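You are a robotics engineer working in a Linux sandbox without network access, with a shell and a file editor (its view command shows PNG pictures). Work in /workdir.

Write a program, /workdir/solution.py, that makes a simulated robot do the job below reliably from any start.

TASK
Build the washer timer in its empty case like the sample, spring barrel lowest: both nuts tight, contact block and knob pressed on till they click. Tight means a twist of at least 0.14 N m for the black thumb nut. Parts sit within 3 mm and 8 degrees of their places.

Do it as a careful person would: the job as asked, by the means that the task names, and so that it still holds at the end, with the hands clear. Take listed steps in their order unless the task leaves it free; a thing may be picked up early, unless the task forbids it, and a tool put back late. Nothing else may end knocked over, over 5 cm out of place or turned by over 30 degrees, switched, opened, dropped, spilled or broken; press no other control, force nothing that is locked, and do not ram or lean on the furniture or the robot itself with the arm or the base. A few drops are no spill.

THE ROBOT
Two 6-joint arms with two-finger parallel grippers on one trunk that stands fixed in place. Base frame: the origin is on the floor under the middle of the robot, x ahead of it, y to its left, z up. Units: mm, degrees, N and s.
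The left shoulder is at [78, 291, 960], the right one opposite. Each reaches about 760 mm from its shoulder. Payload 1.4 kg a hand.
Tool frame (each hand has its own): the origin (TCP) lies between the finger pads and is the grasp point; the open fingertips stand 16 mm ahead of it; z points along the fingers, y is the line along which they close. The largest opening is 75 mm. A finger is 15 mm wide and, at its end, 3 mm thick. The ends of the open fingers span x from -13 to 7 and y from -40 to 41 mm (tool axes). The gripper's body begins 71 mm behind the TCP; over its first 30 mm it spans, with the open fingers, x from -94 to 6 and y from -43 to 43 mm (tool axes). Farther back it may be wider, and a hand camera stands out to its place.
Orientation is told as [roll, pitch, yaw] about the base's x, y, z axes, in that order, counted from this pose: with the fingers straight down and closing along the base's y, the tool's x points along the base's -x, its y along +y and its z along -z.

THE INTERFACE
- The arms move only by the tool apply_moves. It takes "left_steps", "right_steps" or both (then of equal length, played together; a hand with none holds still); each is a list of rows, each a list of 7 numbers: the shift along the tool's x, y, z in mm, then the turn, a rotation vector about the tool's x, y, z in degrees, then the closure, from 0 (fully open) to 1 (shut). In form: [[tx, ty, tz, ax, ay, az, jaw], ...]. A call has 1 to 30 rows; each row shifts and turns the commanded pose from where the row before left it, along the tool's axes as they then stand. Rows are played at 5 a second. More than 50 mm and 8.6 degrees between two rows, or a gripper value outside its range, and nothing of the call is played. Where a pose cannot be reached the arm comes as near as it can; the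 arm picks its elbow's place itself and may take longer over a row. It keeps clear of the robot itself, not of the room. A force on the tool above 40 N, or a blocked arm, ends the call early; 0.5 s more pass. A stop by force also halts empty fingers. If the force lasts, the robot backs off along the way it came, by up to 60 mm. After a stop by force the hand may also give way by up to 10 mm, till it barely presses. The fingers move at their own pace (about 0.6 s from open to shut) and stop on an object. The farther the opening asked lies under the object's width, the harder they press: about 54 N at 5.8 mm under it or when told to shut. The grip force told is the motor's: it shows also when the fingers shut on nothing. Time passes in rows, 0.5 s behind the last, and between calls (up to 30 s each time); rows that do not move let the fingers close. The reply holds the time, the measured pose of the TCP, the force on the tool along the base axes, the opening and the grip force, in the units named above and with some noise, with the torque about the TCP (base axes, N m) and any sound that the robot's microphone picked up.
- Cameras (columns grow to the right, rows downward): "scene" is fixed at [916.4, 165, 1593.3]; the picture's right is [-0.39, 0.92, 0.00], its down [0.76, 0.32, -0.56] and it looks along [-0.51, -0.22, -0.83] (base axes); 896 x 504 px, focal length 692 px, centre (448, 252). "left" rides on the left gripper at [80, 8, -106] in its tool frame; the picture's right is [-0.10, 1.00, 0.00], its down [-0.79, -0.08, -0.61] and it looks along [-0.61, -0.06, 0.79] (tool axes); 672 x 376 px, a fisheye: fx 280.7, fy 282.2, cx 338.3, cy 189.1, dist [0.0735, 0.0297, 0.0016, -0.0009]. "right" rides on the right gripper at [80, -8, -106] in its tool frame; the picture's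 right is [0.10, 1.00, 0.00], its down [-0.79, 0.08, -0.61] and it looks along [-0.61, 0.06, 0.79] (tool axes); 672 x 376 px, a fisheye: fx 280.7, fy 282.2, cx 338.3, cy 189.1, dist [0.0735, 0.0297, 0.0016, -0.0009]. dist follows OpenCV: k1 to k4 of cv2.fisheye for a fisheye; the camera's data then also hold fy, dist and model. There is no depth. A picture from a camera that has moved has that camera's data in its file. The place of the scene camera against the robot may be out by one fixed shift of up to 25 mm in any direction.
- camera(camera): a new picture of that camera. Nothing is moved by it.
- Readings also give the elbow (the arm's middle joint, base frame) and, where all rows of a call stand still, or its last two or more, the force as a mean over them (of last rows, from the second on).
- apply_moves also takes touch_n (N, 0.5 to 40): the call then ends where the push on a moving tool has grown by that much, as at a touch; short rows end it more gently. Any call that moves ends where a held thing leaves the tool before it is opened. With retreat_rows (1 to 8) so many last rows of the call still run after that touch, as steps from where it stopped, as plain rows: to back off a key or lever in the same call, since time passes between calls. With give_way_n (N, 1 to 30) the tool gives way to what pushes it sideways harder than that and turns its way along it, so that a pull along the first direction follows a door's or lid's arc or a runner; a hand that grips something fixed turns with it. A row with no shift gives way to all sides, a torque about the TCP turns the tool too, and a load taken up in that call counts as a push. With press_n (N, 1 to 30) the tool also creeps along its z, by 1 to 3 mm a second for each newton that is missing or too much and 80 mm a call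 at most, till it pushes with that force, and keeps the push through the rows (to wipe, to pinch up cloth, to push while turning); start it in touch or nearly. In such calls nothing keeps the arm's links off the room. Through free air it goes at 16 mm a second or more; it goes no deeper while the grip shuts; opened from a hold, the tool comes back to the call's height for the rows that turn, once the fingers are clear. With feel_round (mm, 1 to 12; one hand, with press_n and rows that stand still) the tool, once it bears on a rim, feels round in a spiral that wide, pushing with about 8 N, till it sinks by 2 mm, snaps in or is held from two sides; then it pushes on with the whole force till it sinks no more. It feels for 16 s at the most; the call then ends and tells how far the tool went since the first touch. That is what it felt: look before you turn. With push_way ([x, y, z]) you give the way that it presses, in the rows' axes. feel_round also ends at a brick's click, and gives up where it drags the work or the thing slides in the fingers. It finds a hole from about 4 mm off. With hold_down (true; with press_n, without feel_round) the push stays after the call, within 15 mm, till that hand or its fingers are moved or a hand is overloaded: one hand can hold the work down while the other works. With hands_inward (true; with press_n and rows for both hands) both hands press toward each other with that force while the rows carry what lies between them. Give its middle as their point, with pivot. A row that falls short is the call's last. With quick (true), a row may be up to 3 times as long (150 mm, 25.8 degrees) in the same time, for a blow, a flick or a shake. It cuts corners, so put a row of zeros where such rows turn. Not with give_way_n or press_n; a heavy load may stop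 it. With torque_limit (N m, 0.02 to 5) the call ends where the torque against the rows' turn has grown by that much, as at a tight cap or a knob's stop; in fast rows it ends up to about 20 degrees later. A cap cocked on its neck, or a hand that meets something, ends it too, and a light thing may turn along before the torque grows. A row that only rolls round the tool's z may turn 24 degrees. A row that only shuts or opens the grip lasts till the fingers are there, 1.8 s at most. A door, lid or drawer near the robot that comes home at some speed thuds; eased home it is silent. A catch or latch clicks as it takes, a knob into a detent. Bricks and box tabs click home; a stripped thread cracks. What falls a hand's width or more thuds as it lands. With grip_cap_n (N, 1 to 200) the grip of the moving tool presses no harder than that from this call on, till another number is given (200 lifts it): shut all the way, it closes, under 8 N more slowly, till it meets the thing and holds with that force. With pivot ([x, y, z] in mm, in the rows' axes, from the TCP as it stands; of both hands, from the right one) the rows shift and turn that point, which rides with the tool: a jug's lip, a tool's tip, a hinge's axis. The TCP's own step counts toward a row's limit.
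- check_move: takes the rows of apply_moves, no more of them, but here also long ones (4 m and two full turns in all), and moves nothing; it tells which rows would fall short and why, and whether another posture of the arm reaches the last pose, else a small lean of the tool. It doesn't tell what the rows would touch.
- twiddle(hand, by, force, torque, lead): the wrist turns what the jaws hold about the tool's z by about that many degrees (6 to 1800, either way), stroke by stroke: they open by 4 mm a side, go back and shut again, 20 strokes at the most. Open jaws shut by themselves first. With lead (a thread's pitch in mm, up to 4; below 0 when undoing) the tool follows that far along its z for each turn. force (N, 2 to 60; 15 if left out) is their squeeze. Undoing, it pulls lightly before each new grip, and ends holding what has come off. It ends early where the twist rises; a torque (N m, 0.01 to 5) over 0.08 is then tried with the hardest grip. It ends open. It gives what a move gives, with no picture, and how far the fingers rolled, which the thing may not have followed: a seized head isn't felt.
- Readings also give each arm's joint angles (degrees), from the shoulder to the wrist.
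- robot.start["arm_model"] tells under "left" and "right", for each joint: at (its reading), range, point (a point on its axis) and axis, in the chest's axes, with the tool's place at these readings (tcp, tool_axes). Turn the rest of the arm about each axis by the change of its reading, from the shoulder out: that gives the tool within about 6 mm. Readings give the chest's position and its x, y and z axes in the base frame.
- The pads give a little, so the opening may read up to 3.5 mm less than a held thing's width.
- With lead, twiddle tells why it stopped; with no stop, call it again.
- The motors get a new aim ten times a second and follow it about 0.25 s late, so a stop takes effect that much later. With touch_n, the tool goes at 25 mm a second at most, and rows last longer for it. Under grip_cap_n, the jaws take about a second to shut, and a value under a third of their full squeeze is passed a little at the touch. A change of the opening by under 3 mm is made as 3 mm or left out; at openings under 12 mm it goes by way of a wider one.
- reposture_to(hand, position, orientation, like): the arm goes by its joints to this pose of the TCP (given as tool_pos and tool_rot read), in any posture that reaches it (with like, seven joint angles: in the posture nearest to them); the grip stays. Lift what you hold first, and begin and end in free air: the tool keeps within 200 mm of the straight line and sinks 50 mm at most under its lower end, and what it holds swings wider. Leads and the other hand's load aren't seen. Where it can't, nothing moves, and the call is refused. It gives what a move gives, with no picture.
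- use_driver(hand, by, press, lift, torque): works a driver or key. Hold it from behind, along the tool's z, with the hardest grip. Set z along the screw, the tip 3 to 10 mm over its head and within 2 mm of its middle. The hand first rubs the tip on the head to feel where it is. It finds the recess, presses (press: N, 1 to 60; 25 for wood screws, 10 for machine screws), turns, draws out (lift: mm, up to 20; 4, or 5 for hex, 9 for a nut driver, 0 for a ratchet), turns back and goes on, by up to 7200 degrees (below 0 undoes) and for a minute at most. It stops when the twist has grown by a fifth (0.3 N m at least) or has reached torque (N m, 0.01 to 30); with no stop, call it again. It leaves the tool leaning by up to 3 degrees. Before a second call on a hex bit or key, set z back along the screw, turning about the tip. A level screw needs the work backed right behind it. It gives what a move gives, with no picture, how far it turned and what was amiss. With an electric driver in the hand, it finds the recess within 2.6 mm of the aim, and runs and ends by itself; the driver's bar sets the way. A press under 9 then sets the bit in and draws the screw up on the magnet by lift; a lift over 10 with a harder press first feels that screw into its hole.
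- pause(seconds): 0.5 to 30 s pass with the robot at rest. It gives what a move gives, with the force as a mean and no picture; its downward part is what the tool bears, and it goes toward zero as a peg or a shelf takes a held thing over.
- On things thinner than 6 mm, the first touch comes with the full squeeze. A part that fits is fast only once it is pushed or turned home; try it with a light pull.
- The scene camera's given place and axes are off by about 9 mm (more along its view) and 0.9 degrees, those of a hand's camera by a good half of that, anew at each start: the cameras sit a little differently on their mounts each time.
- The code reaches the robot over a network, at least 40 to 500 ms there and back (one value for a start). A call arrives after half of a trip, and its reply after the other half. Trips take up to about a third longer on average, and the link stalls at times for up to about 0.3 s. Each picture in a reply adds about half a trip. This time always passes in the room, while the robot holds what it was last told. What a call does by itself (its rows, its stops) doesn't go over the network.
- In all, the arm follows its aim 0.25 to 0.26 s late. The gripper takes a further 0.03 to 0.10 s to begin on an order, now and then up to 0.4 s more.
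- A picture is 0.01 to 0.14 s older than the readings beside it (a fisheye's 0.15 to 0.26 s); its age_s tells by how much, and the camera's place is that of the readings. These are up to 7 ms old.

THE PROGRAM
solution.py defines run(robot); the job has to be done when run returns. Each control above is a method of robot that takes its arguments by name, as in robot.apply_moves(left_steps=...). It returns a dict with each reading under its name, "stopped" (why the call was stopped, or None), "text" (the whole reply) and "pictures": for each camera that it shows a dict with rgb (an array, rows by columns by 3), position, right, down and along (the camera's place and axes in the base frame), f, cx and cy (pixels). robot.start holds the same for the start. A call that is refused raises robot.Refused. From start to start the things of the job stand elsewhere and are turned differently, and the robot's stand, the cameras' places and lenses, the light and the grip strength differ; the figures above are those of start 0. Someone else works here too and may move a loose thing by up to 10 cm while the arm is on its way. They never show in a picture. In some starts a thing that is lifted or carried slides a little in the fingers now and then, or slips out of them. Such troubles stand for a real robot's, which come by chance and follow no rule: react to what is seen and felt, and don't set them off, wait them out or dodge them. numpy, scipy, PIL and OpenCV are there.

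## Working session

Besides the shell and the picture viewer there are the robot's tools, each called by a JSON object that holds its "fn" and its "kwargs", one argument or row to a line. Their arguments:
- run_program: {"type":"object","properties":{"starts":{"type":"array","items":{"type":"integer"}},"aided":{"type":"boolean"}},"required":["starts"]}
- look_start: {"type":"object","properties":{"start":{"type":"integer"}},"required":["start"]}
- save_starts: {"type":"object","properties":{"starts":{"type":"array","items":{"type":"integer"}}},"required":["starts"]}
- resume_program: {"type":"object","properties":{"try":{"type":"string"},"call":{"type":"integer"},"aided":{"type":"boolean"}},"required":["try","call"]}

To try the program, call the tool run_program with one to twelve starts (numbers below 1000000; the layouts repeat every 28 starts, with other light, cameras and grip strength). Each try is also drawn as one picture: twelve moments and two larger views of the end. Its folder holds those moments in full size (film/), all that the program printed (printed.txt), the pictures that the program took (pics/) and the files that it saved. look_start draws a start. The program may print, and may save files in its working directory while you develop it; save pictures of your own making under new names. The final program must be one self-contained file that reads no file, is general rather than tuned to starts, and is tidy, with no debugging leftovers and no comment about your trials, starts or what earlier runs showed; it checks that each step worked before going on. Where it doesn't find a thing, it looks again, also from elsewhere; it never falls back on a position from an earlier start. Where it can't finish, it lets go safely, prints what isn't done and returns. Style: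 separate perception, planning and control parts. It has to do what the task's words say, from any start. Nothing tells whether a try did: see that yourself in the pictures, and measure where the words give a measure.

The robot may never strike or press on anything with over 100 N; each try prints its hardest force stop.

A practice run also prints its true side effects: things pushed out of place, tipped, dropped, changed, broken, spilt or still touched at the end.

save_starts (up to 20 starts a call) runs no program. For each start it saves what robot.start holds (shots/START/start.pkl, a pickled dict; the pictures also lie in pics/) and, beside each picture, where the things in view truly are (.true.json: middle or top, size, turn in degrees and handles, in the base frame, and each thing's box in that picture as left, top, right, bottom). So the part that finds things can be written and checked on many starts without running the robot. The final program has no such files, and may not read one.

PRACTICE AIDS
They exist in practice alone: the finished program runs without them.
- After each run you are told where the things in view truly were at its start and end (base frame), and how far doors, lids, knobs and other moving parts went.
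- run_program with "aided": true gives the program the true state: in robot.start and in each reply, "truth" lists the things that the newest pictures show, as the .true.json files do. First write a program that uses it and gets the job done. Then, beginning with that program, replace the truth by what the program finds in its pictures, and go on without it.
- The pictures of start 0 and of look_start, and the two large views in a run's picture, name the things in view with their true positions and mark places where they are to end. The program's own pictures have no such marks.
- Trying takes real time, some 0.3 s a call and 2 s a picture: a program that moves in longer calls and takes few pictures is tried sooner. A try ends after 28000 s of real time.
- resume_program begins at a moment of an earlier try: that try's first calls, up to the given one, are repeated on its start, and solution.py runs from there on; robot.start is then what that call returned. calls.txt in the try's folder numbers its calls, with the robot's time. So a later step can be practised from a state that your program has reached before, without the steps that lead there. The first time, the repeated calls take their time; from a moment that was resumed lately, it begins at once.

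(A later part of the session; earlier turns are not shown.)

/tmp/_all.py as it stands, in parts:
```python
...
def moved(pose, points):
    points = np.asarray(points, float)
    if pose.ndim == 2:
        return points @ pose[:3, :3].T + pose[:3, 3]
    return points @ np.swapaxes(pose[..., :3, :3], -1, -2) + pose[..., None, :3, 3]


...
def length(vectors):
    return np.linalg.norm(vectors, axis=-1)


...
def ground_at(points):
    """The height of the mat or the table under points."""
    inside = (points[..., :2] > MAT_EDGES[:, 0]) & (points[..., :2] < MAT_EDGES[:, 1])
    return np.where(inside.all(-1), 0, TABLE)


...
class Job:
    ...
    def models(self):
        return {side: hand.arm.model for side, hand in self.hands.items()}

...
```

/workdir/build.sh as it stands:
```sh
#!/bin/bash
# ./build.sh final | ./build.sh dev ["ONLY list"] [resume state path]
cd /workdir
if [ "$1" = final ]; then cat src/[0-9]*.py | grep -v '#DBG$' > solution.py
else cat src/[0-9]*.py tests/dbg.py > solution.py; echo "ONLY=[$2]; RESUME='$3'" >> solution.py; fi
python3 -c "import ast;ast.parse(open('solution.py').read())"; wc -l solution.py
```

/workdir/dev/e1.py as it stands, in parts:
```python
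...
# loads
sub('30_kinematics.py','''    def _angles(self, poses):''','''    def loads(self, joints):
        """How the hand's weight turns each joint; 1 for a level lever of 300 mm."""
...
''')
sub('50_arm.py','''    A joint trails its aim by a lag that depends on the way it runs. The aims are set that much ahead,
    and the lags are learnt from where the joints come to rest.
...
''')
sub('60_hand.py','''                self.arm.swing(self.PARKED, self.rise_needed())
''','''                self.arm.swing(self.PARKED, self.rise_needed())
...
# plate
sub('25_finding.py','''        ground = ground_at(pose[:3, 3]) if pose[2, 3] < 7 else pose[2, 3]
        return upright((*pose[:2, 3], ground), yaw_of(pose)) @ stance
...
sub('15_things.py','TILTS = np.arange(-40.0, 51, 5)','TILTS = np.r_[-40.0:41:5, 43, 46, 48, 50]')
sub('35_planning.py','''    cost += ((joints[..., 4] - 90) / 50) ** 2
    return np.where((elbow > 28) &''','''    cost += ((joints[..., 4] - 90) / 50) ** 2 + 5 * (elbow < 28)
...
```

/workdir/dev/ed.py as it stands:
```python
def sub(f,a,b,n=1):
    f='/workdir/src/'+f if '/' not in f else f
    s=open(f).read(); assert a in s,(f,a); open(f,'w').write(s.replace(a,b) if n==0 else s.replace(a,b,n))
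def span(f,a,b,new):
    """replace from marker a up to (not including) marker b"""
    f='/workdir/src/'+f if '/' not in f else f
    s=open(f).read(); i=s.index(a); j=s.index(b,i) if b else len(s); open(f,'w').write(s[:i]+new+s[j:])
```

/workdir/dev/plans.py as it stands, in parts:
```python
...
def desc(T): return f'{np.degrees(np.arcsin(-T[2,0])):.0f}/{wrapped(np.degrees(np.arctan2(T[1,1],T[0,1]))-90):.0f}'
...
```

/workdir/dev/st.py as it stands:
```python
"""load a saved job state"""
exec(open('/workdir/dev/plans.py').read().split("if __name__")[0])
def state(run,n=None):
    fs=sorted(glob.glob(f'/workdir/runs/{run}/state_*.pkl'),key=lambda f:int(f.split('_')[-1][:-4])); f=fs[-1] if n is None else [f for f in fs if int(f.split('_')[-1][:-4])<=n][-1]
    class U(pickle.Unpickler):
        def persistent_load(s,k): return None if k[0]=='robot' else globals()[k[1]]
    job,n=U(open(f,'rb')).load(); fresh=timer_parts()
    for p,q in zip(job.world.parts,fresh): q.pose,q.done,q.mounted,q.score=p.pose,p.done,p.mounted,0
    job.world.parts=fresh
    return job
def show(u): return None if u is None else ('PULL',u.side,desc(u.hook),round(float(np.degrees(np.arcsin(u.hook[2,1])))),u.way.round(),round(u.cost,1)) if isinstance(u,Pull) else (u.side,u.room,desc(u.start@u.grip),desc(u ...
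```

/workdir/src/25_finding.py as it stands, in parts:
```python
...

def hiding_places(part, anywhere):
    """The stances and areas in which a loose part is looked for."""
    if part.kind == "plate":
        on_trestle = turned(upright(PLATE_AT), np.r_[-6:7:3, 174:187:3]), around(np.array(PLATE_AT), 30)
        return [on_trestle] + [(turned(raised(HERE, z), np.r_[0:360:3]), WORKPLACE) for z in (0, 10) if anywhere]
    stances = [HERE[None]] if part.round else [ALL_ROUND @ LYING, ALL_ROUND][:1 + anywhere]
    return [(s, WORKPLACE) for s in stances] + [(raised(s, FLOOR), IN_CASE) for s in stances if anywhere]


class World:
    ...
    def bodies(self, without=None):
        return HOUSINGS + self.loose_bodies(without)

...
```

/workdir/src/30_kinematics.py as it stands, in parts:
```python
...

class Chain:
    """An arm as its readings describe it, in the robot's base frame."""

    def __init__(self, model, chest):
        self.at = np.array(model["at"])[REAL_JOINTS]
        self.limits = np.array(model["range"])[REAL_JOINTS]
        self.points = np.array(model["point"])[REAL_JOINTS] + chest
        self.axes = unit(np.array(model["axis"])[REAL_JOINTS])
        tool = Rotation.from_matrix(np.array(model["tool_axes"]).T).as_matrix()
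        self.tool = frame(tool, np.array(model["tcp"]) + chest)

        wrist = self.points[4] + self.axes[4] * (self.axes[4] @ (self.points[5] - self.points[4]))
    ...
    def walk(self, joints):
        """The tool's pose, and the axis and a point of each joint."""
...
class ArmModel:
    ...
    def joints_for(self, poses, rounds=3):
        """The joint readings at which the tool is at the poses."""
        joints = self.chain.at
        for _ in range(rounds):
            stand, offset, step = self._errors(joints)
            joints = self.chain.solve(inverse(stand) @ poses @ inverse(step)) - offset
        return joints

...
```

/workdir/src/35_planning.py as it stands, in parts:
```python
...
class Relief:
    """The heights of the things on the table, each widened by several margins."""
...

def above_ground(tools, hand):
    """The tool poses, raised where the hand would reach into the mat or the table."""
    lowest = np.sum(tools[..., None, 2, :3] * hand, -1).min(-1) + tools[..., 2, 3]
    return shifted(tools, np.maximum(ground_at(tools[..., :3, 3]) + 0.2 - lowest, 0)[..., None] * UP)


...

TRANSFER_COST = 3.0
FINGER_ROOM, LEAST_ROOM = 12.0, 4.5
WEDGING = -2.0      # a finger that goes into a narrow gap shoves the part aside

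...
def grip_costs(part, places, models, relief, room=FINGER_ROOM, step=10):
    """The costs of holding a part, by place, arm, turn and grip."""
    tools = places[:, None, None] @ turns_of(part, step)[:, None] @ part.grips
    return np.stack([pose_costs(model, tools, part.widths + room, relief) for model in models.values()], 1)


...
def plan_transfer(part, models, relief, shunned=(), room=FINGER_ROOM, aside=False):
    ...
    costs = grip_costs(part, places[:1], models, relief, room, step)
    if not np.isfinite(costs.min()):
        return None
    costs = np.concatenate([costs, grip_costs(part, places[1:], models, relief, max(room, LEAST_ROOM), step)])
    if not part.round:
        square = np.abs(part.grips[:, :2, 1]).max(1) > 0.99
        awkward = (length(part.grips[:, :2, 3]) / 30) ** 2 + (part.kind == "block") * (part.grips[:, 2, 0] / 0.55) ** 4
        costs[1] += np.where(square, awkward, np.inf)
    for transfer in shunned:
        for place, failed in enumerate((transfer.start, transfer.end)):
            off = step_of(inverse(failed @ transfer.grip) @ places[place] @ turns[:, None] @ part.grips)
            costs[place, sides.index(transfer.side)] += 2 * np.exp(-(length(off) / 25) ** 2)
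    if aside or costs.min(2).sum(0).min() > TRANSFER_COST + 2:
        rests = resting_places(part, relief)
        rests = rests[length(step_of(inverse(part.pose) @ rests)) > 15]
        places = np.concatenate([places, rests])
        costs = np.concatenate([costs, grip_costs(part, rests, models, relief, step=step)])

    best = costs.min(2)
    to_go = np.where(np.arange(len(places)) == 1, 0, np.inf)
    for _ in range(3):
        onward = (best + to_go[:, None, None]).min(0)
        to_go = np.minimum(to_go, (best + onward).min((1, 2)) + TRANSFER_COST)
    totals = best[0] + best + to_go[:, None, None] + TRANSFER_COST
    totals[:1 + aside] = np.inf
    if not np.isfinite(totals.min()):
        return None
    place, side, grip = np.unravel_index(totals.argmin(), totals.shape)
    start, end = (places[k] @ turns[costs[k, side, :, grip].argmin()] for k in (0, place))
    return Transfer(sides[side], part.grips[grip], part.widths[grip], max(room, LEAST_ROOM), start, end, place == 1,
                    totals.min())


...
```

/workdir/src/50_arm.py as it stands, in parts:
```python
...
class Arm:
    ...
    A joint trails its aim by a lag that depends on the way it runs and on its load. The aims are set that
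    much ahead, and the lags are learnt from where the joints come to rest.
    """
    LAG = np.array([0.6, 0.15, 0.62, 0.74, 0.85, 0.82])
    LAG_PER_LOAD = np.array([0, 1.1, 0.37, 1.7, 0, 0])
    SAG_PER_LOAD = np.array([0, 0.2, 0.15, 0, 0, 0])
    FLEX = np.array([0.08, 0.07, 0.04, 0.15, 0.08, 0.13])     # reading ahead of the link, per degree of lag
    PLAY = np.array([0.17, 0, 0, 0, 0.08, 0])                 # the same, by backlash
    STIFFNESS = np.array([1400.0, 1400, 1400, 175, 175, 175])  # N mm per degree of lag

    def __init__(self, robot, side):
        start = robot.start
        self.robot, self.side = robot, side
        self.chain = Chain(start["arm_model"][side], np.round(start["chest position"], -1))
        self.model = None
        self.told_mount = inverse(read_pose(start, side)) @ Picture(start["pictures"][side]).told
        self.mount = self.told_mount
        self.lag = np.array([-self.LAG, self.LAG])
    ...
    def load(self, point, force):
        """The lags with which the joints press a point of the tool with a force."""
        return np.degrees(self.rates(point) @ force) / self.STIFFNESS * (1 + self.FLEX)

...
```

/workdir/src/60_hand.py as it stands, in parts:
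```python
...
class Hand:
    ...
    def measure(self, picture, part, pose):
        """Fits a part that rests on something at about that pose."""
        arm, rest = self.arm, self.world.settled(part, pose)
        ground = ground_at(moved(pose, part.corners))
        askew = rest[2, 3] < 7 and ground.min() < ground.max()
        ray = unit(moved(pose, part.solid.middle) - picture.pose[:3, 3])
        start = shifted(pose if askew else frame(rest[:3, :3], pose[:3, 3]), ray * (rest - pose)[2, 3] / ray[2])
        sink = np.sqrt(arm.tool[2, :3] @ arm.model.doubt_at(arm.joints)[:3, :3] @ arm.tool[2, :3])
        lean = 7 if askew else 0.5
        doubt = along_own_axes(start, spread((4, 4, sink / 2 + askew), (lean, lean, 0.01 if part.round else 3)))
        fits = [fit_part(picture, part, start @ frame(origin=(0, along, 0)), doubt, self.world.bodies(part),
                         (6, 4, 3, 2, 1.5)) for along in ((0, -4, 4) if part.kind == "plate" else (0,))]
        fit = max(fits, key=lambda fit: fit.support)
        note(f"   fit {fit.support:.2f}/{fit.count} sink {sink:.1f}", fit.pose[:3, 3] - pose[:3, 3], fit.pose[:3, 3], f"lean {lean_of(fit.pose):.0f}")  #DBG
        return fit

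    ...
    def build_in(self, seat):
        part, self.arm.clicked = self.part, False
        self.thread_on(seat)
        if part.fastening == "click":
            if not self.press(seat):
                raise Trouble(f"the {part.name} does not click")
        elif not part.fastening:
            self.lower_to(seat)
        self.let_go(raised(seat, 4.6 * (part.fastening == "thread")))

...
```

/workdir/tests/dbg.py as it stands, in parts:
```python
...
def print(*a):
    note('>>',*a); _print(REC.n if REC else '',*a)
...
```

```bash
cd /workdir/dev; cat > e2.py <<'EOF'
from ed import *
sub('30_kinematics.py','''axes


class Chain:''','''axes
STIFFNESS = np.array([1400.0, 1400, 1400, 175, 175, 175])        # N mm per degree that a joint trails its aim


class Chain:''')
sub('50_arm.py','''    STIFFNESS = np.array([1400.0, 1400, 1400, 175, 175, 175])  # N mm per degree of lag
''','')
sub('50_arm.py','/ self.STIFFNESS *','/ STIFFNESS *')
sub('35_planning.py','''def above_ground(''','''def softness(model, tools):
    """How far the commanded pose has to lie off each tool pose to press downwards with a newton."""
    pose, axes, points = model.chain.walk(model.joints_for(tools, rounds=1))
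    rates = np.cross(axes, pose[..., None, :3, 3] - points)
    return length(np.sum(rates * np.radians(rates[..., 2] / STIFFNESS)[..., None], -2))


def above_ground(''')
sub('35_planning.py','''    for transfer in shunned:
''','''    if part.fastening == "click":
        tools = part.seat @ turns[:, None] @ part.grips
        costs[1] += [(softness(model, tools) / SOFT_ARM) ** 4 for model in models.values()]
    for transfer in shunned:
''')
sub('35_planning.py','''WEDGING = ''','''SOFT_ARM = 6.0      # mm per N; an arm that gives much more counts as blocked before a push fit clicks
WEDGING = ''')
sub('25_finding.py','''def hiding_places(''','''def lies_askew(part, pose):
    """Tells whether a part leans on the edge of the mat."""
    corners, middle = moved(pose, part.corners), moved(pose, part.solid.middle)
    return pose[2, 3] < 7 and ground_at(corners).max() > ground_at(0.8 * middle + 0.2 * corners).min()


def hiding_places(''')
sub('60_hand.py','''        ground = ground_at(moved(pose, part.corners))
        askew = rest[2, 3] < 7 and ground.min() < ground.max()
''','''        askew = lies_askew(part, rest)
''')
sub('35_planning.py','''    totals[:1 + aside] = np.inf
''','''    totals[1] += ASKEW_COST * askew
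    totals[:1 + aside] = np.inf
''')
sub('35_planning.py','''    if aside or costs.min(2).sum(0).min() > TRANSFER_COST + 2:
''','''    askew = lies_askew(part, part.pose)
    if aside or askew or costs.min(2).sum(0).min() > TRANSFER_COST + 2:
''')
sub('35_planning.py','''TRANSFER_COST = 3.0
''','''TRANSFER_COST = 3.0
ASKEW_COST = 8.0    # a part that is taken askew sits askew in the fingers
''')
EOF
python3 e2.py; cat > t1.py <<'EOF'
exec(open('st.py').read())
job=state('026_start61',160); W=job.world; p=W.parts[6]; M=job.models()
for s in M: 
    T=p.seat@p.grips; c=grip_costs(p,p.seat[None],{s:M[s]},Relief(W.bodies(p),p))[0,0,0]; so=softness(M[s],T)
    print(s,[(desc(T[k]),round(float(c[k]),1),round(float(so[k]),1)) for k in np.flatnonzero(np.isfinite(c))])
EOF
python3 t1.py; python3 plans.py 6,10 0 1 2 3 4 5 6 7 8 9 10 11 12 13 & python3 plans.py 6,10 14 15 16 17 18 19 20 21 22 23 24 25 26 27; wait
```

```text
left [('45/0', 5.7, 6.4), ('50/0', 4.7, 6.5), ('55/0', 4.9, 6.6), ('-55/-180', 12.6, 7.1), ('-50/-180', 8.7, 7.0), ('-45/-180', 6.9, 7.0), ('-40/-180', 6.5, 6.9), ('-35/-180', 6.7, 6.7), ('-30/-180', 13.0, 6.6)]
right [('40/0', 2.6, 9.0), ('45/0', 1.6, 9.6), ('50/0', 2.1, 10.2), ('55/0', 2.9, 10.8)]
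14 6s conta(79,257) L11[40/-28>-38/-20] L4[-5/-20>-5/-180] | knob(-25,227) L4[20/-53>20/-60]
15 7s conta(-40,107) R11[-30/145>48/40] R3[10/40>10/0] | knob(-154,85) R3[10/49>10/40]
0 16s conta(65,244) L14[10/-24>10/-110] L11[-30/-20>48/-80] R4[20/-80>20/0] | knob(-13,170) R6[30/-4>30/-40]
16 17s conta(-51,328) L19[-25/-73>-25/-30] L10[-30/-120>48/-80] R3[10/-80>10/0] | knob(-40,223) L3[10/-99>10/-80]
1 16s conta(-77,-4) R15[15/9>15/70] L11[-30/-20>48/-80] R4[20/-80>20/0] | knob(11,231) L5[25/-66>25/-50]
17 8s conta(79,254) L11[40/-31>-38/-120] R3[10/60>10/0] | knob(-45,341) L5[25/-11>25/-40]
2 16s conta(-75,-38) L14[15/-7>15/-150] L10[-30/-60>48/-60] L3[10/-60>10/0] | knob(-68,299) L6[10/8>10/-40] L3[10/-40>10/-60]
18 20s conta(-165,-7) L14[15/-68>15/-170] L10[-30/-80>48/-100] R3[10/-100>10/0] | knob(-5,109) L3[15/-89>15/-80]
3 13s conta(40,362) L13[10/58>10/-150] L10[-30/-60>48/-80] L3[10/-80>10/0] | knob(-65,148) L3[10/-64>10/-60]
19 8s conta(-123,-41) R11[-30/-85>48/40] R3[10/40>10/0] | knob(-121,351) L5[25/-6>25/-40]
4 13s conta(-82,172) L14[10/-30>10/-80] L11[-30/-80>48/-60] L4[20/-60>20/0] | knob(-81,68) L4[20/-39>20/-60]
20 7s conta(-92,-72) R12[40/-97>-38/-80] R5[15/100>15/0] | knob(-72,404) R5[25/43>25/-50]
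5 9s conta(-142,173) L20[40/-46>-38/-160] R13[40/20>40/0] | knob(-72,333) L6[30/-15>30/-70]
21 16s conta(-102,279) R17[-20/52>-20/-50] R11[-35/40>43/20] R4[5/20>5/0] | knob(37,345) R3[10/39>10/-40]
22 8s conta(-137,165) L12[-30/159>48/-60] L3[15/-60>15/0] | knob(47,353) L4[15/-32>15/-70]
6 19s conta(-95,4) R20[35/-33>35/0] L14[-30/0>48/-80] R7[30/-80>30/0] | knob(-59,287) L8[10/-69>10/-70] L5[25/-70>25/-70]
23 9s conta(36,278) L11[40/-91>-38/-140] R3[10/40>10/0] | knob(-140,253) R3[5/84>5/40]
7 16s conta(-80,46) R14[20/18>20/10] L10[-30/-80>48/-80] L3[10/-80>10/0] | knob(-89,116) L3[15/-80>15/-70]
24 11s conta(-39,158) L11[-30/56>48/-60] R3[10/-60>10/0] | knob(-96,369) R3[10/59>10/40]
25 9s conta(-64,411) L12[-35/-25>43/-60] L3[10/-60>10/0] | knob(-123,180) L3[15/-90>15/-70]
8 20s conta(-130,-89) R14[-5/-49>-5/-70] R10[-30/20>48/20] R3[10/20>10/0] | knob(-74,-17) R3[10/12>10/40]
26 14s conta(-103,71) R16[-5/-89>-5/-70] R11[-35/20>43/20] R4[5/20>5/0] | knob(64,197) R3[10/19>10/-40]
9 6s conta(-135,215) L11[-30/-159>48/-80] L3[10/-80>10/0] | knob(-81,177) L3[15/-69>15/-70]
27 8s conta(-78,278) R11[-30/-82>48/-20] R4[20/-20>20/0] | knob(-159,244) L5[25/-116>25/-50]
10 11s conta(87,130) R11[40/9>-38/-80] R4[10/100>10/0] | knob(73,32) R9[30/-4>30/10] R4[20/10>20/-40]
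11 19s conta(-25,305) L15[-10/22>-10/40] L11[-30/-140>48/-80] R3[10/-80>10/0] | knob(31,336) L3[10/-114>10/-80]
12 16s conta(-87,102) L14[10/-95>10/-110] L11[-30/-20>48/-80] R3[10/-80>10/0] | knob(-77,158) R4[20/1>20/-40]
13 7s conta(-57,115) L11[40/-22>-38/-120] L3[5/-120>5/-180] | knob(28,107) L4[15/-104>15/-70]
```

```bash
cd /workdir/dev; grep -n "SOFT_ARM\|ASKEW_COST" ../src/*.py; python3 - <<'EOF'
from ed import *
sub('35_planning.py','/ SOFT_ARM) ** 4','/ SOFT_ARM) ** 6')
EOF
python3 plans.py 6,10 5 6 10; cd ..; ./build.sh dev
```

```text
../src/35_planning.py:136:ASKEW_COST = 8.0    # a part that is taken askew sits askew in the fingers
../src/35_planning.py:138:SOFT_ARM = 6.0      # mm per N; an arm that gives much more counts as blocked before a push fit clicks
../src/35_planning.py:190:        costs[1] += [(softness(model, tools) / SOFT_ARM) ** 4 for model in models.values()]
../src/35_planning.py:208:    totals[1] += ASKEW_COST * askew
5 10s conta(-142,173) L23[10/-136>10/-30] L20[-35/-120>55/0] | knob(-72,333) L7[30/-15>30/-80]
6 25s conta(-95,4) R21[35/-33>35/0] L15[-30/0>48/-80] R8[30/-80>30/0] | knob(-59,287) L8[10/-69>10/-70] L5[25/-70>25/-70]
10 12s conta(87,130) R11[40/9>-38/-80] R4[10/100>10/0] | knob(73,32) R8[30/-4>30/10] R4[20/10>20/-40]
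2481 solution.py
```

{"fn": "run_program", "kwargs": {
  "starts": [68,69,70,71,73,77,80,81,82,83,89,91],
  "aided": true
}}

```text
start 68: the program ran to its end; ended at 1567 s after 668 calls; force stops 0; side effects: none; picture: runs/027_start68/film.png
truly, at the start (base frame, mm): spring barrel middle [441.0, -122.0, 746.0], turned 80.0 degrees; white gear middle [315.0, 229.0, 742.0], turned -18.0 degrees; yellow gear middle [317.0, 143.0, 742.0], turned -147.0 degrees; blue gear middle [524.0, -206.0, 745.0], turned 69.0 degrees; brass gear middle [584.0, 13.0, 743.0], turned 171.0 degrees; switch cam middle [340.0, 29.0, 742.0], turned 0.0 degrees; timer top plate middle [616.0, -282.0, 750.0], turned -45.0 degrees; contact block middle [431.0, -49.0, 744.0], turned 130.0 degrees; black thumb nut middle [545.0, -282.0, 744.0], turned -159.0 degrees; black thumb nut middle [276.0, 72.0, 742.0], turned -65.0 degrees; timer knob middle [387.0, -12.0, 747.0], turned -154.0 degrees; fan cord middle [572.0, 238.0, 742.0]
truly, at the end (base frame, mm): spring barrel middle [537.0, -53.0, 761.0], turned 82.0 degrees; white gear middle [585.0, -90.0, 762.0], turned -112.0 degrees; yellow gear middle [562.0, -85.0, 767.0], turned 179.0 degrees; blue gear middle [566.0, -61.0, 772.0], turned 141.0 degrees; brass gear middle [538.0, -53.0, 775.0], turned 151.0 degrees; switch cam middle [537.0, -54.0, 784.0], turned -19.0 degrees; timer top plate middle [554.0, -69.0, 793.0], turned -45.0 degrees; contact block middle [513.0, -78.0, 768.0], turned 135.0 degrees; black thumb nut middle [595.0, -112.0, 801.0], turned -139.0 degrees; black thumb nut middle [511.0, -27.0, 801.0], turned -167.0 degrees; timer knob middle [537.0, -54.0, 806.0], turned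 -126.0 degrees; soldering gun plug middle [207.0, 455.0, 773.0], turned -54.0 degrees; soldering gun cord middle [247.0, 500.0, 758.0]; power strip middle [272.0, 502.0, 748.0], turned -54.0 degrees; washer middle [461.0, 539.0, 781.0], turned -45.0 degrees; thermostat middle [478.0, 498.0, 790.0], turned -10.0 degrees
truly, parts that move: power strip switch turns from -12 (shut) to 12 (open) degrees: 12 at the start, 12 to 12 on the way, 12 at the end
62 the white gear has shifted
157 the fingers do not get round the brass gear
482 the thumb nut lies elsewhere
489 the thumb nut lies elsewhere
492 the thumb nut lies elsewhere
495 the thumb nut lies elsewhere
500 the thumb nut lies elsewhere
668 the timer is built

start 69: the program ran to its end; ended at 3147 s after 865 calls; force stops 0; side effects: none; picture: runs/027_start69/film.png
truly, at the start (base frame, mm): spring barrel middle [291.0, 322.0, 743.0], turned -121.0 degrees; white gear middle [461.0, 29.0, 745.0], turned 143.0 degrees; yellow gear middle [298.0, 235.0, 744.0], turned -16.0 degrees; blue gear middle [355.0, 359.0, 742.0], turned 119.0 degrees; brass gear middle [440.0, 208.0, 743.0], turned 29.0 degrees; switch cam middle [471.0, 127.0, 742.0], turned -46.0 degrees; timer top plate middle [616.0, -141.0, 750.0], turned -45.0 degrees; contact block middle [418.0, 107.0, 744.0], turned -67.0 degrees; black thumb nut middle [364.0, 82.0, 744.0], turned -141.0 degrees; black thumb nut middle [512.0, -93.0, 744.0], turned 85.0 degrees; timer knob middle [497.0, 167.0, 747.0], turned 51.0 degrees; fan cord middle [572.0, 379.0, 742.0]; fan plug middle [514.0, 578.0, 769.0], turned -55.0 degrees; soldering gun plug middle [207.0, 596.0, 773.0], turned -54.0 degrees; power strip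 switch middle [233.0, 615.0, 765.0], turned to 12.0 degrees (shut -12.0, open 12.0); socket block middle [514.0, 578.0, 747.0], turned -55.0 degrees
truly, at the end (base frame, mm): spring barrel middle [538.0, 88.0, 761.0], turned 158.0 degrees; white gear middle [585.0, 52.0, 762.0], turned 133.0 degrees; yellow gear middle [562.0, 56.0, 767.0], turned -77.0 degrees; blue gear middle [566.0, 81.0, 772.0], turned 63.0 degrees; brass gear middle [537.0, 88.0, 775.0], turned 19.0 degrees; switch cam middle [458.0, 147.0, 751.0], turned 45.0 degrees; timer top plate middle [616.0, -141.0, 750.0], turned -45.0 degrees; contact block middle [418.0, 107.0, 744.0], turned -67.0 degrees; black thumb nut middle [364.0, 82.0, 744.0], turned -141.0 degrees; black thumb nut middle [512.0, -93.0, 744.0], turned 85.0 degrees; timer knob middle [497.0, 167.0, 747.0], turned 51.0 degrees; soldering gun plug middle [207.0, 596.0, 773.0], turned -54.0 degrees; soldering gun cord middle [247.0, 642.0, 758.0]; power strip middle [272.0, 643.0, 748.0], turned -54.0 degrees; red analogue probe middle [387.0, 717.0, 784.0], turned -116.0 degrees; thermostat middle [478.0, 639.0, 790.0], turned -10.0 degrees
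truly, parts that move: power strip switch turns from -12 (shut) to 12 (open) degrees: 12 at the start, 12 to 12 on the way, 12 at the end
154 the left arm did not get where it was sent
212 the switch cam is nowhere to be seen
266 the switch cam is nowhere to be seen
320 the switch cam is nowhere to be seen
374 the switch cam is nowhere to be seen
428 the switch cam is nowhere to be seen
482 the switch cam is nowhere to be seen
538 the switch cam is nowhere to be seen
592 the switch cam is nowhere to be seen
646 the switch cam is nowhere to be seen
700 the switch cam is nowhere to be seen
756 the switch cam is nowhere to be seen
810 the switch cam is nowhere to be seen
864 the switch cam is nowhere to be seen
865 not done: switch cam, contact block, top plate, thumb nut, thumb nut, knob

start 70: the program ran to its end; ended at 1078 s after 526 calls; force stops 0; side effects: none; picture: runs/027_start70/film.png
truly, at the start (base frame, mm): spring barrel middle [566.0, -27.0, 746.0], turned -26.0 degrees; white gear middle [379.0, 159.0, 745.0], turned 115.0 degrees; yellow gear middle [468.0, 31.0, 745.0], turned 158.0 degrees; blue gear middle [361.0, 308.0, 744.0], turned 31.0 degrees; brass gear middle [467.0, 190.0, 743.0], turned -54.0 degrees; switch cam middle [384.0, 369.0, 739.0], turned 34.0 degrees; timer top plate middle [651.0, -105.0, 750.0], turned -45.0 degrees; contact block middle [448.0, 341.0, 744.0], turned -73.0 degrees; black thumb nut middle [347.0, 225.0, 744.0], turned -43.0 degrees; black thumb nut middle [692.0, 106.0, 744.0], turned -129.0 degrees; timer knob middle [410.0, 250.0, 747.0], turned 22.0 degrees; fan cord middle [607.0, 415.0, 742.0]
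truly, at the end (base frame, mm): spring barrel middle [573.0, 123.0, 761.0], turned -36.0 degrees; white gear middle [620.0, 87.0, 762.0], turned 104.0 degrees; yellow gear middle [597.0, 91.0, 767.0], turned -163.0 degrees; blue gear middle [601.0, 116.0, 772.0], turned 12.0 degrees; brass gear middle [573.0, 124.0, 775.0], turned -65.0 degrees; switch cam middle [573.0, 123.0, 784.0], turned 1.0 degrees; timer top plate middle [588.0, 109.0, 793.0], turned -45.0 degrees; contact block middle [548.0, 99.0, 768.0], turned 136.0 degrees; black thumb nut middle [631.0, 65.0, 801.0], turned -143.0 degrees; black thumb nut middle [687.0, 102.0, 744.0], turned -120.0 degrees; timer knob middle [410.0, 250.0, 747.0], turned 22.0 degrees; soldering gun plug middle [242.0, 632.0, 773.0], turned -54.0 degrees; power strip switch middle [268.0, 650.0, 765.0], turned to 12.0 degrees (shut -12.0, open 12.0); soldering gun cord middle [282.0, 677.0, 758.0]; power strip middle [307.0, 679.0, 748.0], turned -54.0 degrees; red analogue probe middle [422.0, 753.0, 784.0], turned -116.0 degrees
truly, parts that move: power strip switch turns from -12 (shut) to 12 (open) degrees: 12 at the start, 12 to 12 on the way, 12 at the end
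254 the thumb nut has shifted
257 the thumb nut lies too near to other things for this grip
260 no hand can take the thumb nut
262 no hand can take the thumb nut
264 no hand can take the thumb nut
266 no hand can take the thumb nut
268 no hand can take the thumb nut
499 no hand can take the thumb nut
501 no hand can take the thumb nut
503 no hand can take the thumb nut
505 no hand can take the thumb nut
507 no hand can take the thumb nut
509 no hand can take the thumb nut
511 no hand can take the thumb nut
513 no hand can take the thumb nut
515 no hand can take the thumb nut
517 no hand can take the thumb nut
519 no hand can take the thumb nut
521 no hand can take the thumb nut
523 no hand can take the thumb nut
525 no hand can take the thumb nut
526 not done: thumb nut, knob

start 71: the program ran to its end; ended at 1324 s after 537 calls; force stops 0; side effects: none; picture: runs/027_start71/film.png
truly, at the start (base frame, mm): spring barrel middle [560.0, 25.0, 746.0], turned 140.0 degrees; white gear middle [534.0, 248.0, 742.0], turned 70.0 degrees; yellow gear middle [475.0, 266.0, 742.0], turned 84.0 degrees; blue gear middle [411.0, 115.0, 745.0], turned 43.0 degrees; brass gear middle [488.0, 155.0, 743.0], turned -170.0 degrees; switch cam middle [423.0, -28.0, 742.0], turned 175.0 degrees; timer top plate middle [386.0, -285.0, 750.0], turned -90.0 degrees; contact block middle [440.0, 25.0, 744.0], turned -125.0 degrees; black thumb nut middle [505.0, 53.0, 744.0], turned 108.0 degrees; black thumb nut middle [376.0, -132.0, 744.0], turned 94.0 degrees; timer knob middle [338.0, -5.0, 747.0], turned 49.0 degrees; soldering gun plug middle [618.0, 525.0, 773.0], turned -99.0 degrees; block battery middle [658.0, -140.0, 744.0], turned 100.0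 degrees; block battery middle [659.0, -80.0, 744.0], turned 80.0 degrees; power strip switch middle [650.0, 520.0, 765.0], turned to 12.0 degrees (shut -12.0, open 12.0)
truly, at the end (base frame, mm): spring barrel middle [492.0, -69.0, 761.0], turned 113.0 degrees; white gear middle [500.0, -126.0, 762.0], turned 9.0 degrees; yellow gear middle [487.0, -108.0, 767.0], turned 54.0 degrees; blue gear middle [507.0, -93.0, 772.0], turned 29.0 degrees; brass gear middle [492.0, -69.0, 775.0], turned 158.0 degrees; switch cam middle [492.0, -68.0, 784.0], turned -165.0 degrees; timer top plate middle [492.0, -91.0, 793.0], turned -90.0 degrees; contact block middle [457.0, -68.0, 768.0], turned 90.0 degrees; black thumb nut middle [492.0, -150.0, 801.0], turned 26.0 degrees; black thumb nut middle [492.0, -30.0, 801.0], turned 30.0 degrees; timer knob middle [492.0, -68.0, 806.0], turned 51.0 degrees
truly, parts that move: power strip switch turns from -12 (shut) to 12 (open) degrees: 12 at the start, 12 to 12 on the way, 12 at the end
82 the white gear is not where it was seen
537 the timer is built

start 73: the program ran to its end; ended at 1345 s after 576 calls; force stops 0; side effects: none; picture: runs/027_start73/film.png
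truly, at the start (base frame, mm): spring barrel middle [388.0, -156.0, 746.0], turned 52.0 degrees; white gear middle [453.0, 14.0, 745.0], turned 160.0 degrees; yellow gear middle [488.0, 306.0, 742.0], turned 91.0 degrees; blue gear middle [403.0, 106.0, 745.0], turned -22.0 degrees; brass gear middle [514.0, 66.0, 743.0], turned 90.0 degrees; switch cam middle [366.0, 193.0, 742.0], turned 38.0 degrees; timer top plate middle [386.0, -285.0, 750.0], turned -90.0 degrees; contact block middle [558.0, 171.0, 744.0], turned -121.0 degrees; black thumb nut middle [399.0, -75.0, 744.0], turned 106.0 degrees; black thumb nut middle [386.0, -2.0, 744.0], turned 87.0 degrees; timer knob middle [447.0, 251.0, 744.0], turned 129.0 degrees; block battery middle [658.0, -140.0, 744.0], turned 100.0 degrees; block battery middle [659.0, -80.0, 744.0], turned 80.0 degrees
truly, at the end (base frame, mm): spring barrel middle [492.0, -68.0, 761.0], turned 61.0 degrees; white gear middle [500.0, -127.0, 762.0], turned -101.0 degrees; yellow gear middle [487.0, -108.0, 767.0], turned 60.0 degrees; blue gear middle [507.0, -93.0, 772.0], turned -23.0 degrees; brass gear middle [492.0, -68.0, 775.0], turned 60.0 degrees; switch cam middle [492.0, -68.0, 784.0], turned 19.0 degrees; timer top plate middle [491.0, -91.0, 793.0], turned -90.0 degrees; contact block middle [457.0, -68.0, 768.0], turned 90.0 degrees; black thumb nut middle [492.0, -150.0, 801.0], turned 26.0 degrees; black thumb nut middle [492.0, -30.0, 801.0], turned 9.0 degrees; timer knob middle [492.0, -68.0, 806.0], turned 82.0 degrees
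truly, parts that move: power strip switch turns from -12 (shut) to 12 (open) degrees: 12 at the start, 12 to 12 on the way, 12 at the end
259 the contact block does not go on
576 the timer is built

start 77: the program ran to its end; ended at 1117 s after 491 calls; force stops 0; side effects: none; picture: runs/027_start77/film.png
truly, at the start (base frame, mm): spring barrel middle [286.0, -174.0, 746.0], turned -3.0 degrees; white gear middle [413.0, -259.0, 745.0], turned -3.0 degrees; yellow gear middle [408.0, -188.0, 745.0], turned -21.0 degrees; blue gear middle [346.0, -290.0, 745.0], turned -58.0 degrees; brass gear middle [278.0, -12.0, 740.0], turned 76.0 degrees; switch cam middle [192.0, -439.0, 742.0], turned 91.0 degrees; timer top plate middle [236.0, -585.0, 750.0], turned -90.0 degrees; contact block middle [228.0, -102.0, 744.0], turned -128.0 degrees; black thumb nut middle [352.0, -484.0, 744.0], turned 62.0 degrees; black thumb nut middle [415.0, -382.0, 744.0], turned 113.0 degrees; timer knob middle [379.0, -46.0, 744.0], turned 19.0 degrees; block battery middle [508.0, -380.0, 744.0], turned 80.0 degrees; block battery middle [508.0, -440.0, 744.0], turned 100.0 degrees; soldering gun plug middle [468.0, 225.0, 773.0], turned -99.0 degrees; cartridge fuse middle [598.0, -380.0, 741.0], turned -90.0 degrees; fan cord middle [573.0, -187.0, 742.0]
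truly, at the end (base frame, mm): spring barrel middle [342.0, -368.0, 761.0], turned -74.0 degrees; white gear middle [350.0, -427.0, 762.0], turned -112.0 degrees; yellow gear middle [337.0, -408.0, 767.0], turned -81.0 degrees; blue gear middle [357.0, -393.0, 772.0], turned 122.0 degrees; brass gear middle [342.0, -368.0, 775.0], turned -2.0 degrees; switch cam middle [342.0, -368.0, 784.0], turned 102.0 degrees; timer top plate middle [341.0, -391.0, 793.0], turned -90.0 degrees; contact block middle [307.0, -368.0, 768.0], turned 90.0 degrees; black thumb nut middle [342.0, -330.0, 801.0], turned 65.0 degrees; black thumb nut middle [342.0, -450.0, 801.0], turned 17.0 degrees; timer knob middle [342.0, -368.0, 806.0], turned -53.0 degrees; block battery middle [508.0, -440.0, 744.0], turned 100.0 degrees
truly, parts that move: power strip switch turns from -12 (shut) to 12 (open) degrees: 12 at the start, 12 to 12 on the way, 12 at the end
491 the timer is built

start 80: the program ran to its end; ended at 989 s after 501 calls; force stops 0; side effects: none; picture: runs/027_start80/film.png
truly, at the start (base frame, mm): spring barrel middle [435.0, 53.0, 743.0], turned 65.0 degrees; white gear middle [297.0, -190.0, 745.0], turned -118.0 degrees; yellow gear middle [263.0, -47.0, 745.0], turned -164.0 degrees; blue gear middle [390.0, -50.0, 745.0], turned 107.0 degrees; brass gear middle [463.0, -127.0, 743.0], turned -47.0 degrees; switch cam middle [356.0, -172.0, 742.0], turned -7.0 degrees; timer top plate middle [286.0, -485.0, 750.0], turned -90.0 degrees; contact block middle [361.0, -120.0, 744.0], turned 146.0 degrees; black thumb nut middle [400.0, -189.0, 744.0], turned 95.0 degrees; black thumb nut middle [272.0, -270.0, 744.0], turned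 160.0 degrees; timer knob middle [296.0, 79.0, 744.0], turned 89.0 degrees; soldering gun plug middle [518.0, 326.0, 773.0], turned -99.0 degrees; power strip switch middle [550.0, 320.0, 765.0], turned to 12.0 degrees (shut -12.0, open 12.0); soldering gun cord middle [579.0, 329.0, 758.0]; block battery middle [559.0, -280.0, 744.0], turned 80.0 degrees; block battery middle [559.0, -340.0, 744.0], turned 100.0 degrees
truly, at the end (base frame, mm): spring barrel middle [392.0, -268.0, 761.0], turned 67.0 degrees; white gear middle [400.0, -326.0, 762.0], turned -78.0 degrees; yellow gear middle [386.0, -307.0, 767.0], turned 55.0 degrees; blue gear middle [407.0, -293.0, 772.0], turned 66.0 degrees; brass gear middle [392.0, -268.0, 775.0], turned -87.0 degrees; switch cam middle [392.0, -268.0, 784.0], turned -27.0 degrees; timer top plate middle [391.0, -289.0, 793.0], turned -90.0 degrees; contact block middle [357.0, -268.0, 768.0], turned 90.0 degrees; black thumb nut middle [392.0, -230.0, 801.0], turned -36.0 degrees; black thumb nut middle [392.0, -350.0, 801.0], turned 157.0 degrees; timer knob middle [392.0, -268.0, 806.0], turned -15.0 degrees
truly, parts that move: power strip switch turns from -12 (shut) to 12 (open) degrees: 12 at the start, 12 to 12 on the way, 12 at the end
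501 the timer is built

start 81: the program ran to its end; ended at 1308 s after 616 calls; force stops 0; side effects: none; picture: runs/027_start81/film.png
truly, at the start (base frame, mm): spring barrel middle [482.0, 143.0, 746.0], turned -165.0 degrees; white gear middle [358.0, 101.0, 745.0], turned -152.0 degrees; yellow gear middle [631.0, 15.0, 745.0], turned -16.0 degrees; blue gear middle [278.0, 328.0, 742.0], turned -93.0 degrees; brass gear middle [407.0, 172.0, 743.0], turned 38.0 degrees; switch cam middle [455.0, -37.0, 742.0], turned 114.0 degrees; timer top plate middle [581.0, -176.0, 750.0], turned -45.0 degrees; contact block middle [197.0, 287.0, 741.0], turned 110.0 degrees; black thumb nut middle [359.0, 281.0, 744.0], turned 33.0 degrees; black thumb nut middle [419.0, 34.0, 744.0], turned 57.0 degrees; timer knob middle [304.0, 77.0, 747.0], turned 145.0 degrees; fan cord middle [537.0, 344.0, 742.0]; block battery middle [628.0, 162.0, 744.0], turned 125.0 degrees; fan plug middle [479.0, 543.0, 769.0], turned -55.0 degrees; soldering gun plug middle [171.0, 561.0, 773.0], turned -54.0 degrees; socket block middle [479.0, 543.0, 747.0], turned -55.0 degrees
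truly, at the end (base frame, mm): spring barrel middle [502.0, 52.0, 761.0], turned -165.0 degrees; white gear middle [550.0, 17.0, 762.0], turned -150.0 degrees; yellow gear middle [527.0, 21.0, 767.0], turned 34.0 degrees; blue gear middle [531.0, 46.0, 772.0], turned -44.0 degrees; brass gear middle [502.0, 53.0, 775.0], turned 41.0 degrees; switch cam middle [502.0, 53.0, 784.0], turned 124.0 degrees; timer top plate middle [517.0, 38.0, 793.0], turned -46.0 degrees; contact block middle [477.0, 28.0, 768.0], turned 135.0 degrees; black thumb nut middle [560.0, -5.0, 801.0], turned 137.0 degrees; black thumb nut middle [475.0, 79.0, 801.0], turned 94.0 degrees; timer knob middle [502.0, 53.0, 806.0], turned 176.0 degrees; soldering gun plug middle [171.0, 561.0, 773.0], turned -54.0 degrees; power strip switch middle [197.0, 580.0, 765.0], turned to 12.0 degrees (shut -12.0, open 12.0); soldering gun cord middle [212.0, 606.0, 758.0]; power strip middle [236.0, 608.0, 748.0], turned -54.0 degrees; red analogue probe middle [351.0, 682.0, 784.0], turned -116.0 degrees
truly, parts that move: power strip switch turns from -12 (shut) to 12 (open) degrees: 12 at the start, 12 to 12 on the way, 12 at the end
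616 the timer is built

start 82: the program ran to its end; ended at 811 s after 433 calls; force stops 0; side effects: none; picture: runs/027_start82/film.png
truly, at the start (base frame, mm): spring barrel middle [239.0, -242.0, 746.0], turned 13.0 degrees; white gear middle [364.0, -272.0, 745.0], turned -139.0 degrees; yellow gear middle [305.0, -249.0, 745.0], turned -156.0 degrees; blue gear middle [263.0, -109.0, 745.0], turned 94.0 degrees; brass gear middle [291.0, -14.0, 740.0], turned -32.0 degrees; switch cam middle [200.0, -311.0, 742.0], turned -107.0 degrees; timer top plate middle [238.0, -585.0, 750.0], turned -89.0 degrees; contact block middle [256.0, -319.0, 744.0], turned 91.0 degrees; black thumb nut middle [198.0, -81.0, 741.0], turned -99.0 degrees; black thumb nut middle [294.0, -495.0, 744.0], turned 137.0 degrees; timer knob middle [408.0, -193.0, 747.0], turned 9.0 degrees; block battery middle [508.0, -380.0, 744.0], turned 80.0 degrees; block battery middle [508.0, -440.0, 744.0], turned 100.0 degrees; soldering gun plug middle [468.0, 225.0, 773.0], turned -99.0 degrees; power strip switch middle [500.0, 220.0, 765.0], turned to 12.0 degrees (shut -12.0, open 12.0); cartridge fuse middle [598.0, -380.0, 741.0], turned -90.0 degrees
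truly, at the end (base frame, mm): spring barrel middle [341.0, -368.0, 761.0], turned -109.0 degrees; white gear middle [350.0, -426.0, 762.0], turned 117.0 degrees; yellow gear middle [336.0, -408.0, 767.0], turned 103.0 degrees; blue gear middle [357.0, -393.0, 772.0], turned -106.0 degrees; brass gear middle [341.0, -368.0, 775.0], turned -111.0 degrees; switch cam middle [341.0, -368.0, 784.0], turned -155.0 degrees; timer top plate middle [342.0, -391.0, 793.0], turned -90.0 degrees; contact block middle [307.0, -368.0, 768.0], turned 90.0 degrees; black thumb nut middle [264.0, -71.0, 741.0], turned -133.0 degrees; black thumb nut middle [342.0, -450.0, 801.0], turned 88.0 degrees; timer knob middle [408.0, -193.0, 747.0], turned 9.0 degrees; block battery middle [508.0, -440.0, 744.0], turned 100.0 degrees; block battery middle [508.0, -380.0, 744.0], turned 80.0 degrees
truly, parts that move: power strip switch turns from -12 (shut) to 12 (open) degrees: 12 at the start, 12 to 12 on the way, 12 at the end
353 the thumb nut lies elsewhere
360 the thumb nut has shifted
367 the thumb nut has shifted
372 the thumb nut has shifted
377 the thumb nut has shifted
382 the thumb nut has shifted
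387 the thumb nut has shifted
392 the thumb nut has shifted
399 the thumb nut has shifted
404 the thumb nut has shifted
411 the thumb nut has shifted
416 the thumb nut has shifted
423 the thumb nut has shifted
430 the thumb nut has shifted
433 not done: thumb nut, knob

start 83: the program ran to its end; ended at 1405 s after 645 calls; force stops 0; side effects: none; picture: runs/027_start83/film.png
truly, at the start (base frame, mm): spring barrel middle [441.0, 112.0, 746.0], turned -48.0 degrees; white gear middle [364.0, 108.0, 745.0], turned -47.0 degrees; yellow gear middle [401.0, 18.0, 745.0], turned -92.0 degrees; blue gear middle [402.0, 183.0, 745.0], turned -34.0 degrees; brass gear middle [300.0, 233.0, 740.0], turned 139.0 degrees; switch cam middle [495.0, -82.0, 742.0], turned -131.0 degrees; timer top plate middle [616.0, -211.0, 750.0], turned -45.0 degrees; contact block middle [314.0, 134.0, 744.0], turned 53.0 degrees; black thumb nut middle [350.0, 42.0, 744.0], turned -12.0 degrees; black thumb nut middle [533.0, -153.0, 744.0], turned -160.0 degrees; timer knob middle [267.0, 62.0, 747.0], turned 19.0 degrees; fan cord middle [572.0, 309.0, 742.0]; block battery middle [663.0, 127.0, 744.0], turned 125.0 degrees; soldering gun plug middle [207.0, 526.0, 773.0], turned -54.0 degrees
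truly, at the end (base frame, mm): spring barrel middle [537.0, 17.0, 761.0], turned -49.0 degrees; white gear middle [585.0, -18.0, 762.0], turned -48.0 degrees; yellow gear middle [562.0, -15.0, 767.0], turned -102.0 degrees; blue gear middle [566.0, 10.0, 772.0], turned -15.0 degrees; brass gear middle [538.0, 17.0, 775.0], turned 105.0 degrees; switch cam middle [538.0, 17.0, 784.0], turned -127.0 degrees; timer top plate middle [553.0, 1.0, 793.0], turned -44.0 degrees; contact block middle [513.0, -8.0, 768.0], turned 135.0 degrees; black thumb nut middle [511.0, 44.0, 801.0], turned -52.0 degrees; black thumb nut middle [595.0, -41.0, 801.0], turned 123.0 degrees; timer knob middle [537.0, 17.0, 806.0], turned 102.0 degrees; soldering gun plug middle [207.0, 526.0, 773.0], turned -54.0 degrees; power strip switch middle [233.0, 544.0, 765.0], turned to 12.0 degrees (shut -12.0, open 12.0); soldering gun cord middle [247.0, 571.0, 758.0]; power strip middle [271.0, 573.0, 748.0], turned -54.0 degrees; socket block middle [514.0, 507.0, 747.0], turned -55.0 degrees
truly, parts that move: power strip switch turns from -12 (shut) to 12 (open) degrees: 12 at the start, 12 to 12 on the way, 12 at the end
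134 the left arm did not get where it was sent
277 the right arm did not get where it was sent
645 the timer is built

start 89: the program ran to its end; ended at 1667 s after 872 calls; force stops 0; side effects: none; picture: runs/027_start89/film.png
truly, at the start (base frame, mm): spring barrel middle [299.0, 292.0, 743.0], turned -45.0 degrees; white gear middle [391.0, 328.0, 742.0], turned -179.0 degrees; yellow gear middle [482.0, 90.0, 745.0], turned 3.0 degrees; blue gear middle [541.0, 6.0, 745.0], turned 16.0 degrees; brass gear middle [486.0, 204.0, 743.0], turned 129.0 degrees; switch cam middle [664.0, -26.0, 742.0], turned -104.0 degrees; timer top plate middle [687.0, -141.0, 750.0], turned -45.0 degrees; contact block middle [387.0, 94.0, 744.0], turned -91.0 degrees; black thumb nut middle [429.0, 168.0, 744.0], turned -80.0 degrees; black thumb nut middle [364.0, 159.0, 744.0], turned -27.0 degrees; timer knob middle [338.0, 256.0, 744.0], turned 140.0 degrees; soldering gun plug middle [278.0, 596.0, 773.0], turned -54.0 degrees; power strip switch middle [304.0, 615.0, 765.0], turned to 12.0 degrees (shut -12.0, open 12.0)
truly, at the end (base frame, mm): spring barrel middle [608.0, 87.0, 761.0], turned -116.0 degrees; white gear middle [656.0, 52.0, 762.0], turned 126.0 degrees; yellow gear middle [632.0, 56.0, 767.0], turned 2.0 degrees; blue gear middle [637.0, 81.0, 772.0], turned 28.0 degrees; brass gear middle [608.0, 87.0, 775.0], turned 129.0 degrees; switch cam middle [608.0, 88.0, 784.0], turned -104.0 degrees; timer top plate middle [624.0, 73.0, 793.0], turned -45.0 degrees; contact block middle [583.0, 63.0, 768.0], turned 135.0 degrees; black thumb nut middle [666.0, 30.0, 801.0], turned -144.0 degrees; black thumb nut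 middle [581.0, 115.0, 801.0], turned -171.0 degrees; timer knob middle [608.0, 88.0, 806.0], turned 47.0 degrees; soldering gun plug middle [278.0, 596.0, 773.0], turned -54.0 degrees; power strip switch middle [304.0, 615.0, 765.0], turned to 12.0 degrees (shut -12.0, open 12.0); soldering gun cord middle [318.0, 642.0, 758.0]; power strip middle [342.0, 643.0, 748.0], turned -54.0 degrees; red multimeter probe middle [286.0, 803.0, 739.0], turned 115.0 degrees
truly, parts that move: power strip switch turns from -12 (shut) to 12 (open) degrees: 12 at the start, 12 to 12 on the way, 12 at the end
46 the left arm did not get where it was sent
248 the top plate has shifted
279 the left arm did not get where it was sent
734 the knob has shifted
741 the knob has shifted
746 the knob has shifted
753 the knob has shifted
760 the knob has shifted
842 the knob does not go on
872 the timer is built

start 91: the program ran to its end; ended at 1151 s after 571 calls; force stops 0; side effects: none; picture: runs/027_start91/film.png
truly, at the start (base frame, mm): spring barrel middle [435.0, 160.0, 746.0], turned 128.0 degrees; white gear middle [236.0, 182.0, 744.0], turned -64.0 degrees; yellow gear middle [344.0, 129.0, 745.0], turned -73.0 degrees; blue gear middle [204.0, 285.0, 742.0], turned -76.0 degrees; brass gear middle [382.0, 203.0, 743.0], turned -113.0 degrees; switch cam middle [312.0, 301.0, 739.0], turned -51.0 degrees; timer top plate middle [581.0, -176.0, 750.0], turned -45.0 degrees; contact block middle [443.0, 6.0, 744.0], turned 63.0 degrees; black thumb nut middle [521.0, -90.0, 744.0], turned -157.0 degrees; black thumb nut middle [306.0, 66.0, 744.0], turned -148.0 degrees; timer knob middle [373.0, 55.0, 747.0], turned 144.0 degrees; fan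 cord middle [537.0, 344.0, 742.0]; block battery middle [628.0, 162.0, 744.0], turned 125.0 degrees; block battery middle [671.0, 119.0, 744.0], turned 145.0 degrees
truly, at the end (base frame, mm): white gear middle [549.0, 17.0, 762.0], turned -102.0 degrees; yellow gear middle [526.0, 20.0, 767.0], turned -88.0 degrees; blue gear middle [530.0, 45.0, 772.0], turned 1.0 degrees; brass gear middle [502.0, 52.0, 775.0], turned -123.0 degrees; switch cam middle [503.0, 52.0, 784.0], turned -125.0 degrees; timer top plate middle [518.0, 36.0, 793.0], turned -45.0 degrees; contact block middle [477.0, 28.0, 768.0], turned 135.0 degrees; black thumb nut middle [475.0, 79.0, 801.0], turned 170.0 degrees; black thumb nut middle [560.0, -6.0, 801.0], turned 96.0 degrees; timer knob middle [502.0, 52.0, 806.0], turned 154.0 degrees; soldering gun plug middle [171.0, 561.0, 773.0], turned -54.0 degrees; power strip switch middle [198.0, 579.0, 765.0], turned to 12.0 degrees (shut -12.0, open 12.0); soldering gun cord middle [212.0, 606.0, 758.0]; power strip middle [236.0, 608.0, 748.0], turned -54.0 degrees; steel wire middle [387.0, 669.0, 782.0], turned -45.0 degrees; red analogue probe middle [352.0, 682.0, 784.0], turned -116.0 degrees
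truly, parts that move: power strip switch turns from -12 (shut) to 12 (open) degrees: 12 at the start, 12 to 12 on the way, 12 at the end
94 the yellow gear lies elsewhere
571 the timer is built
```

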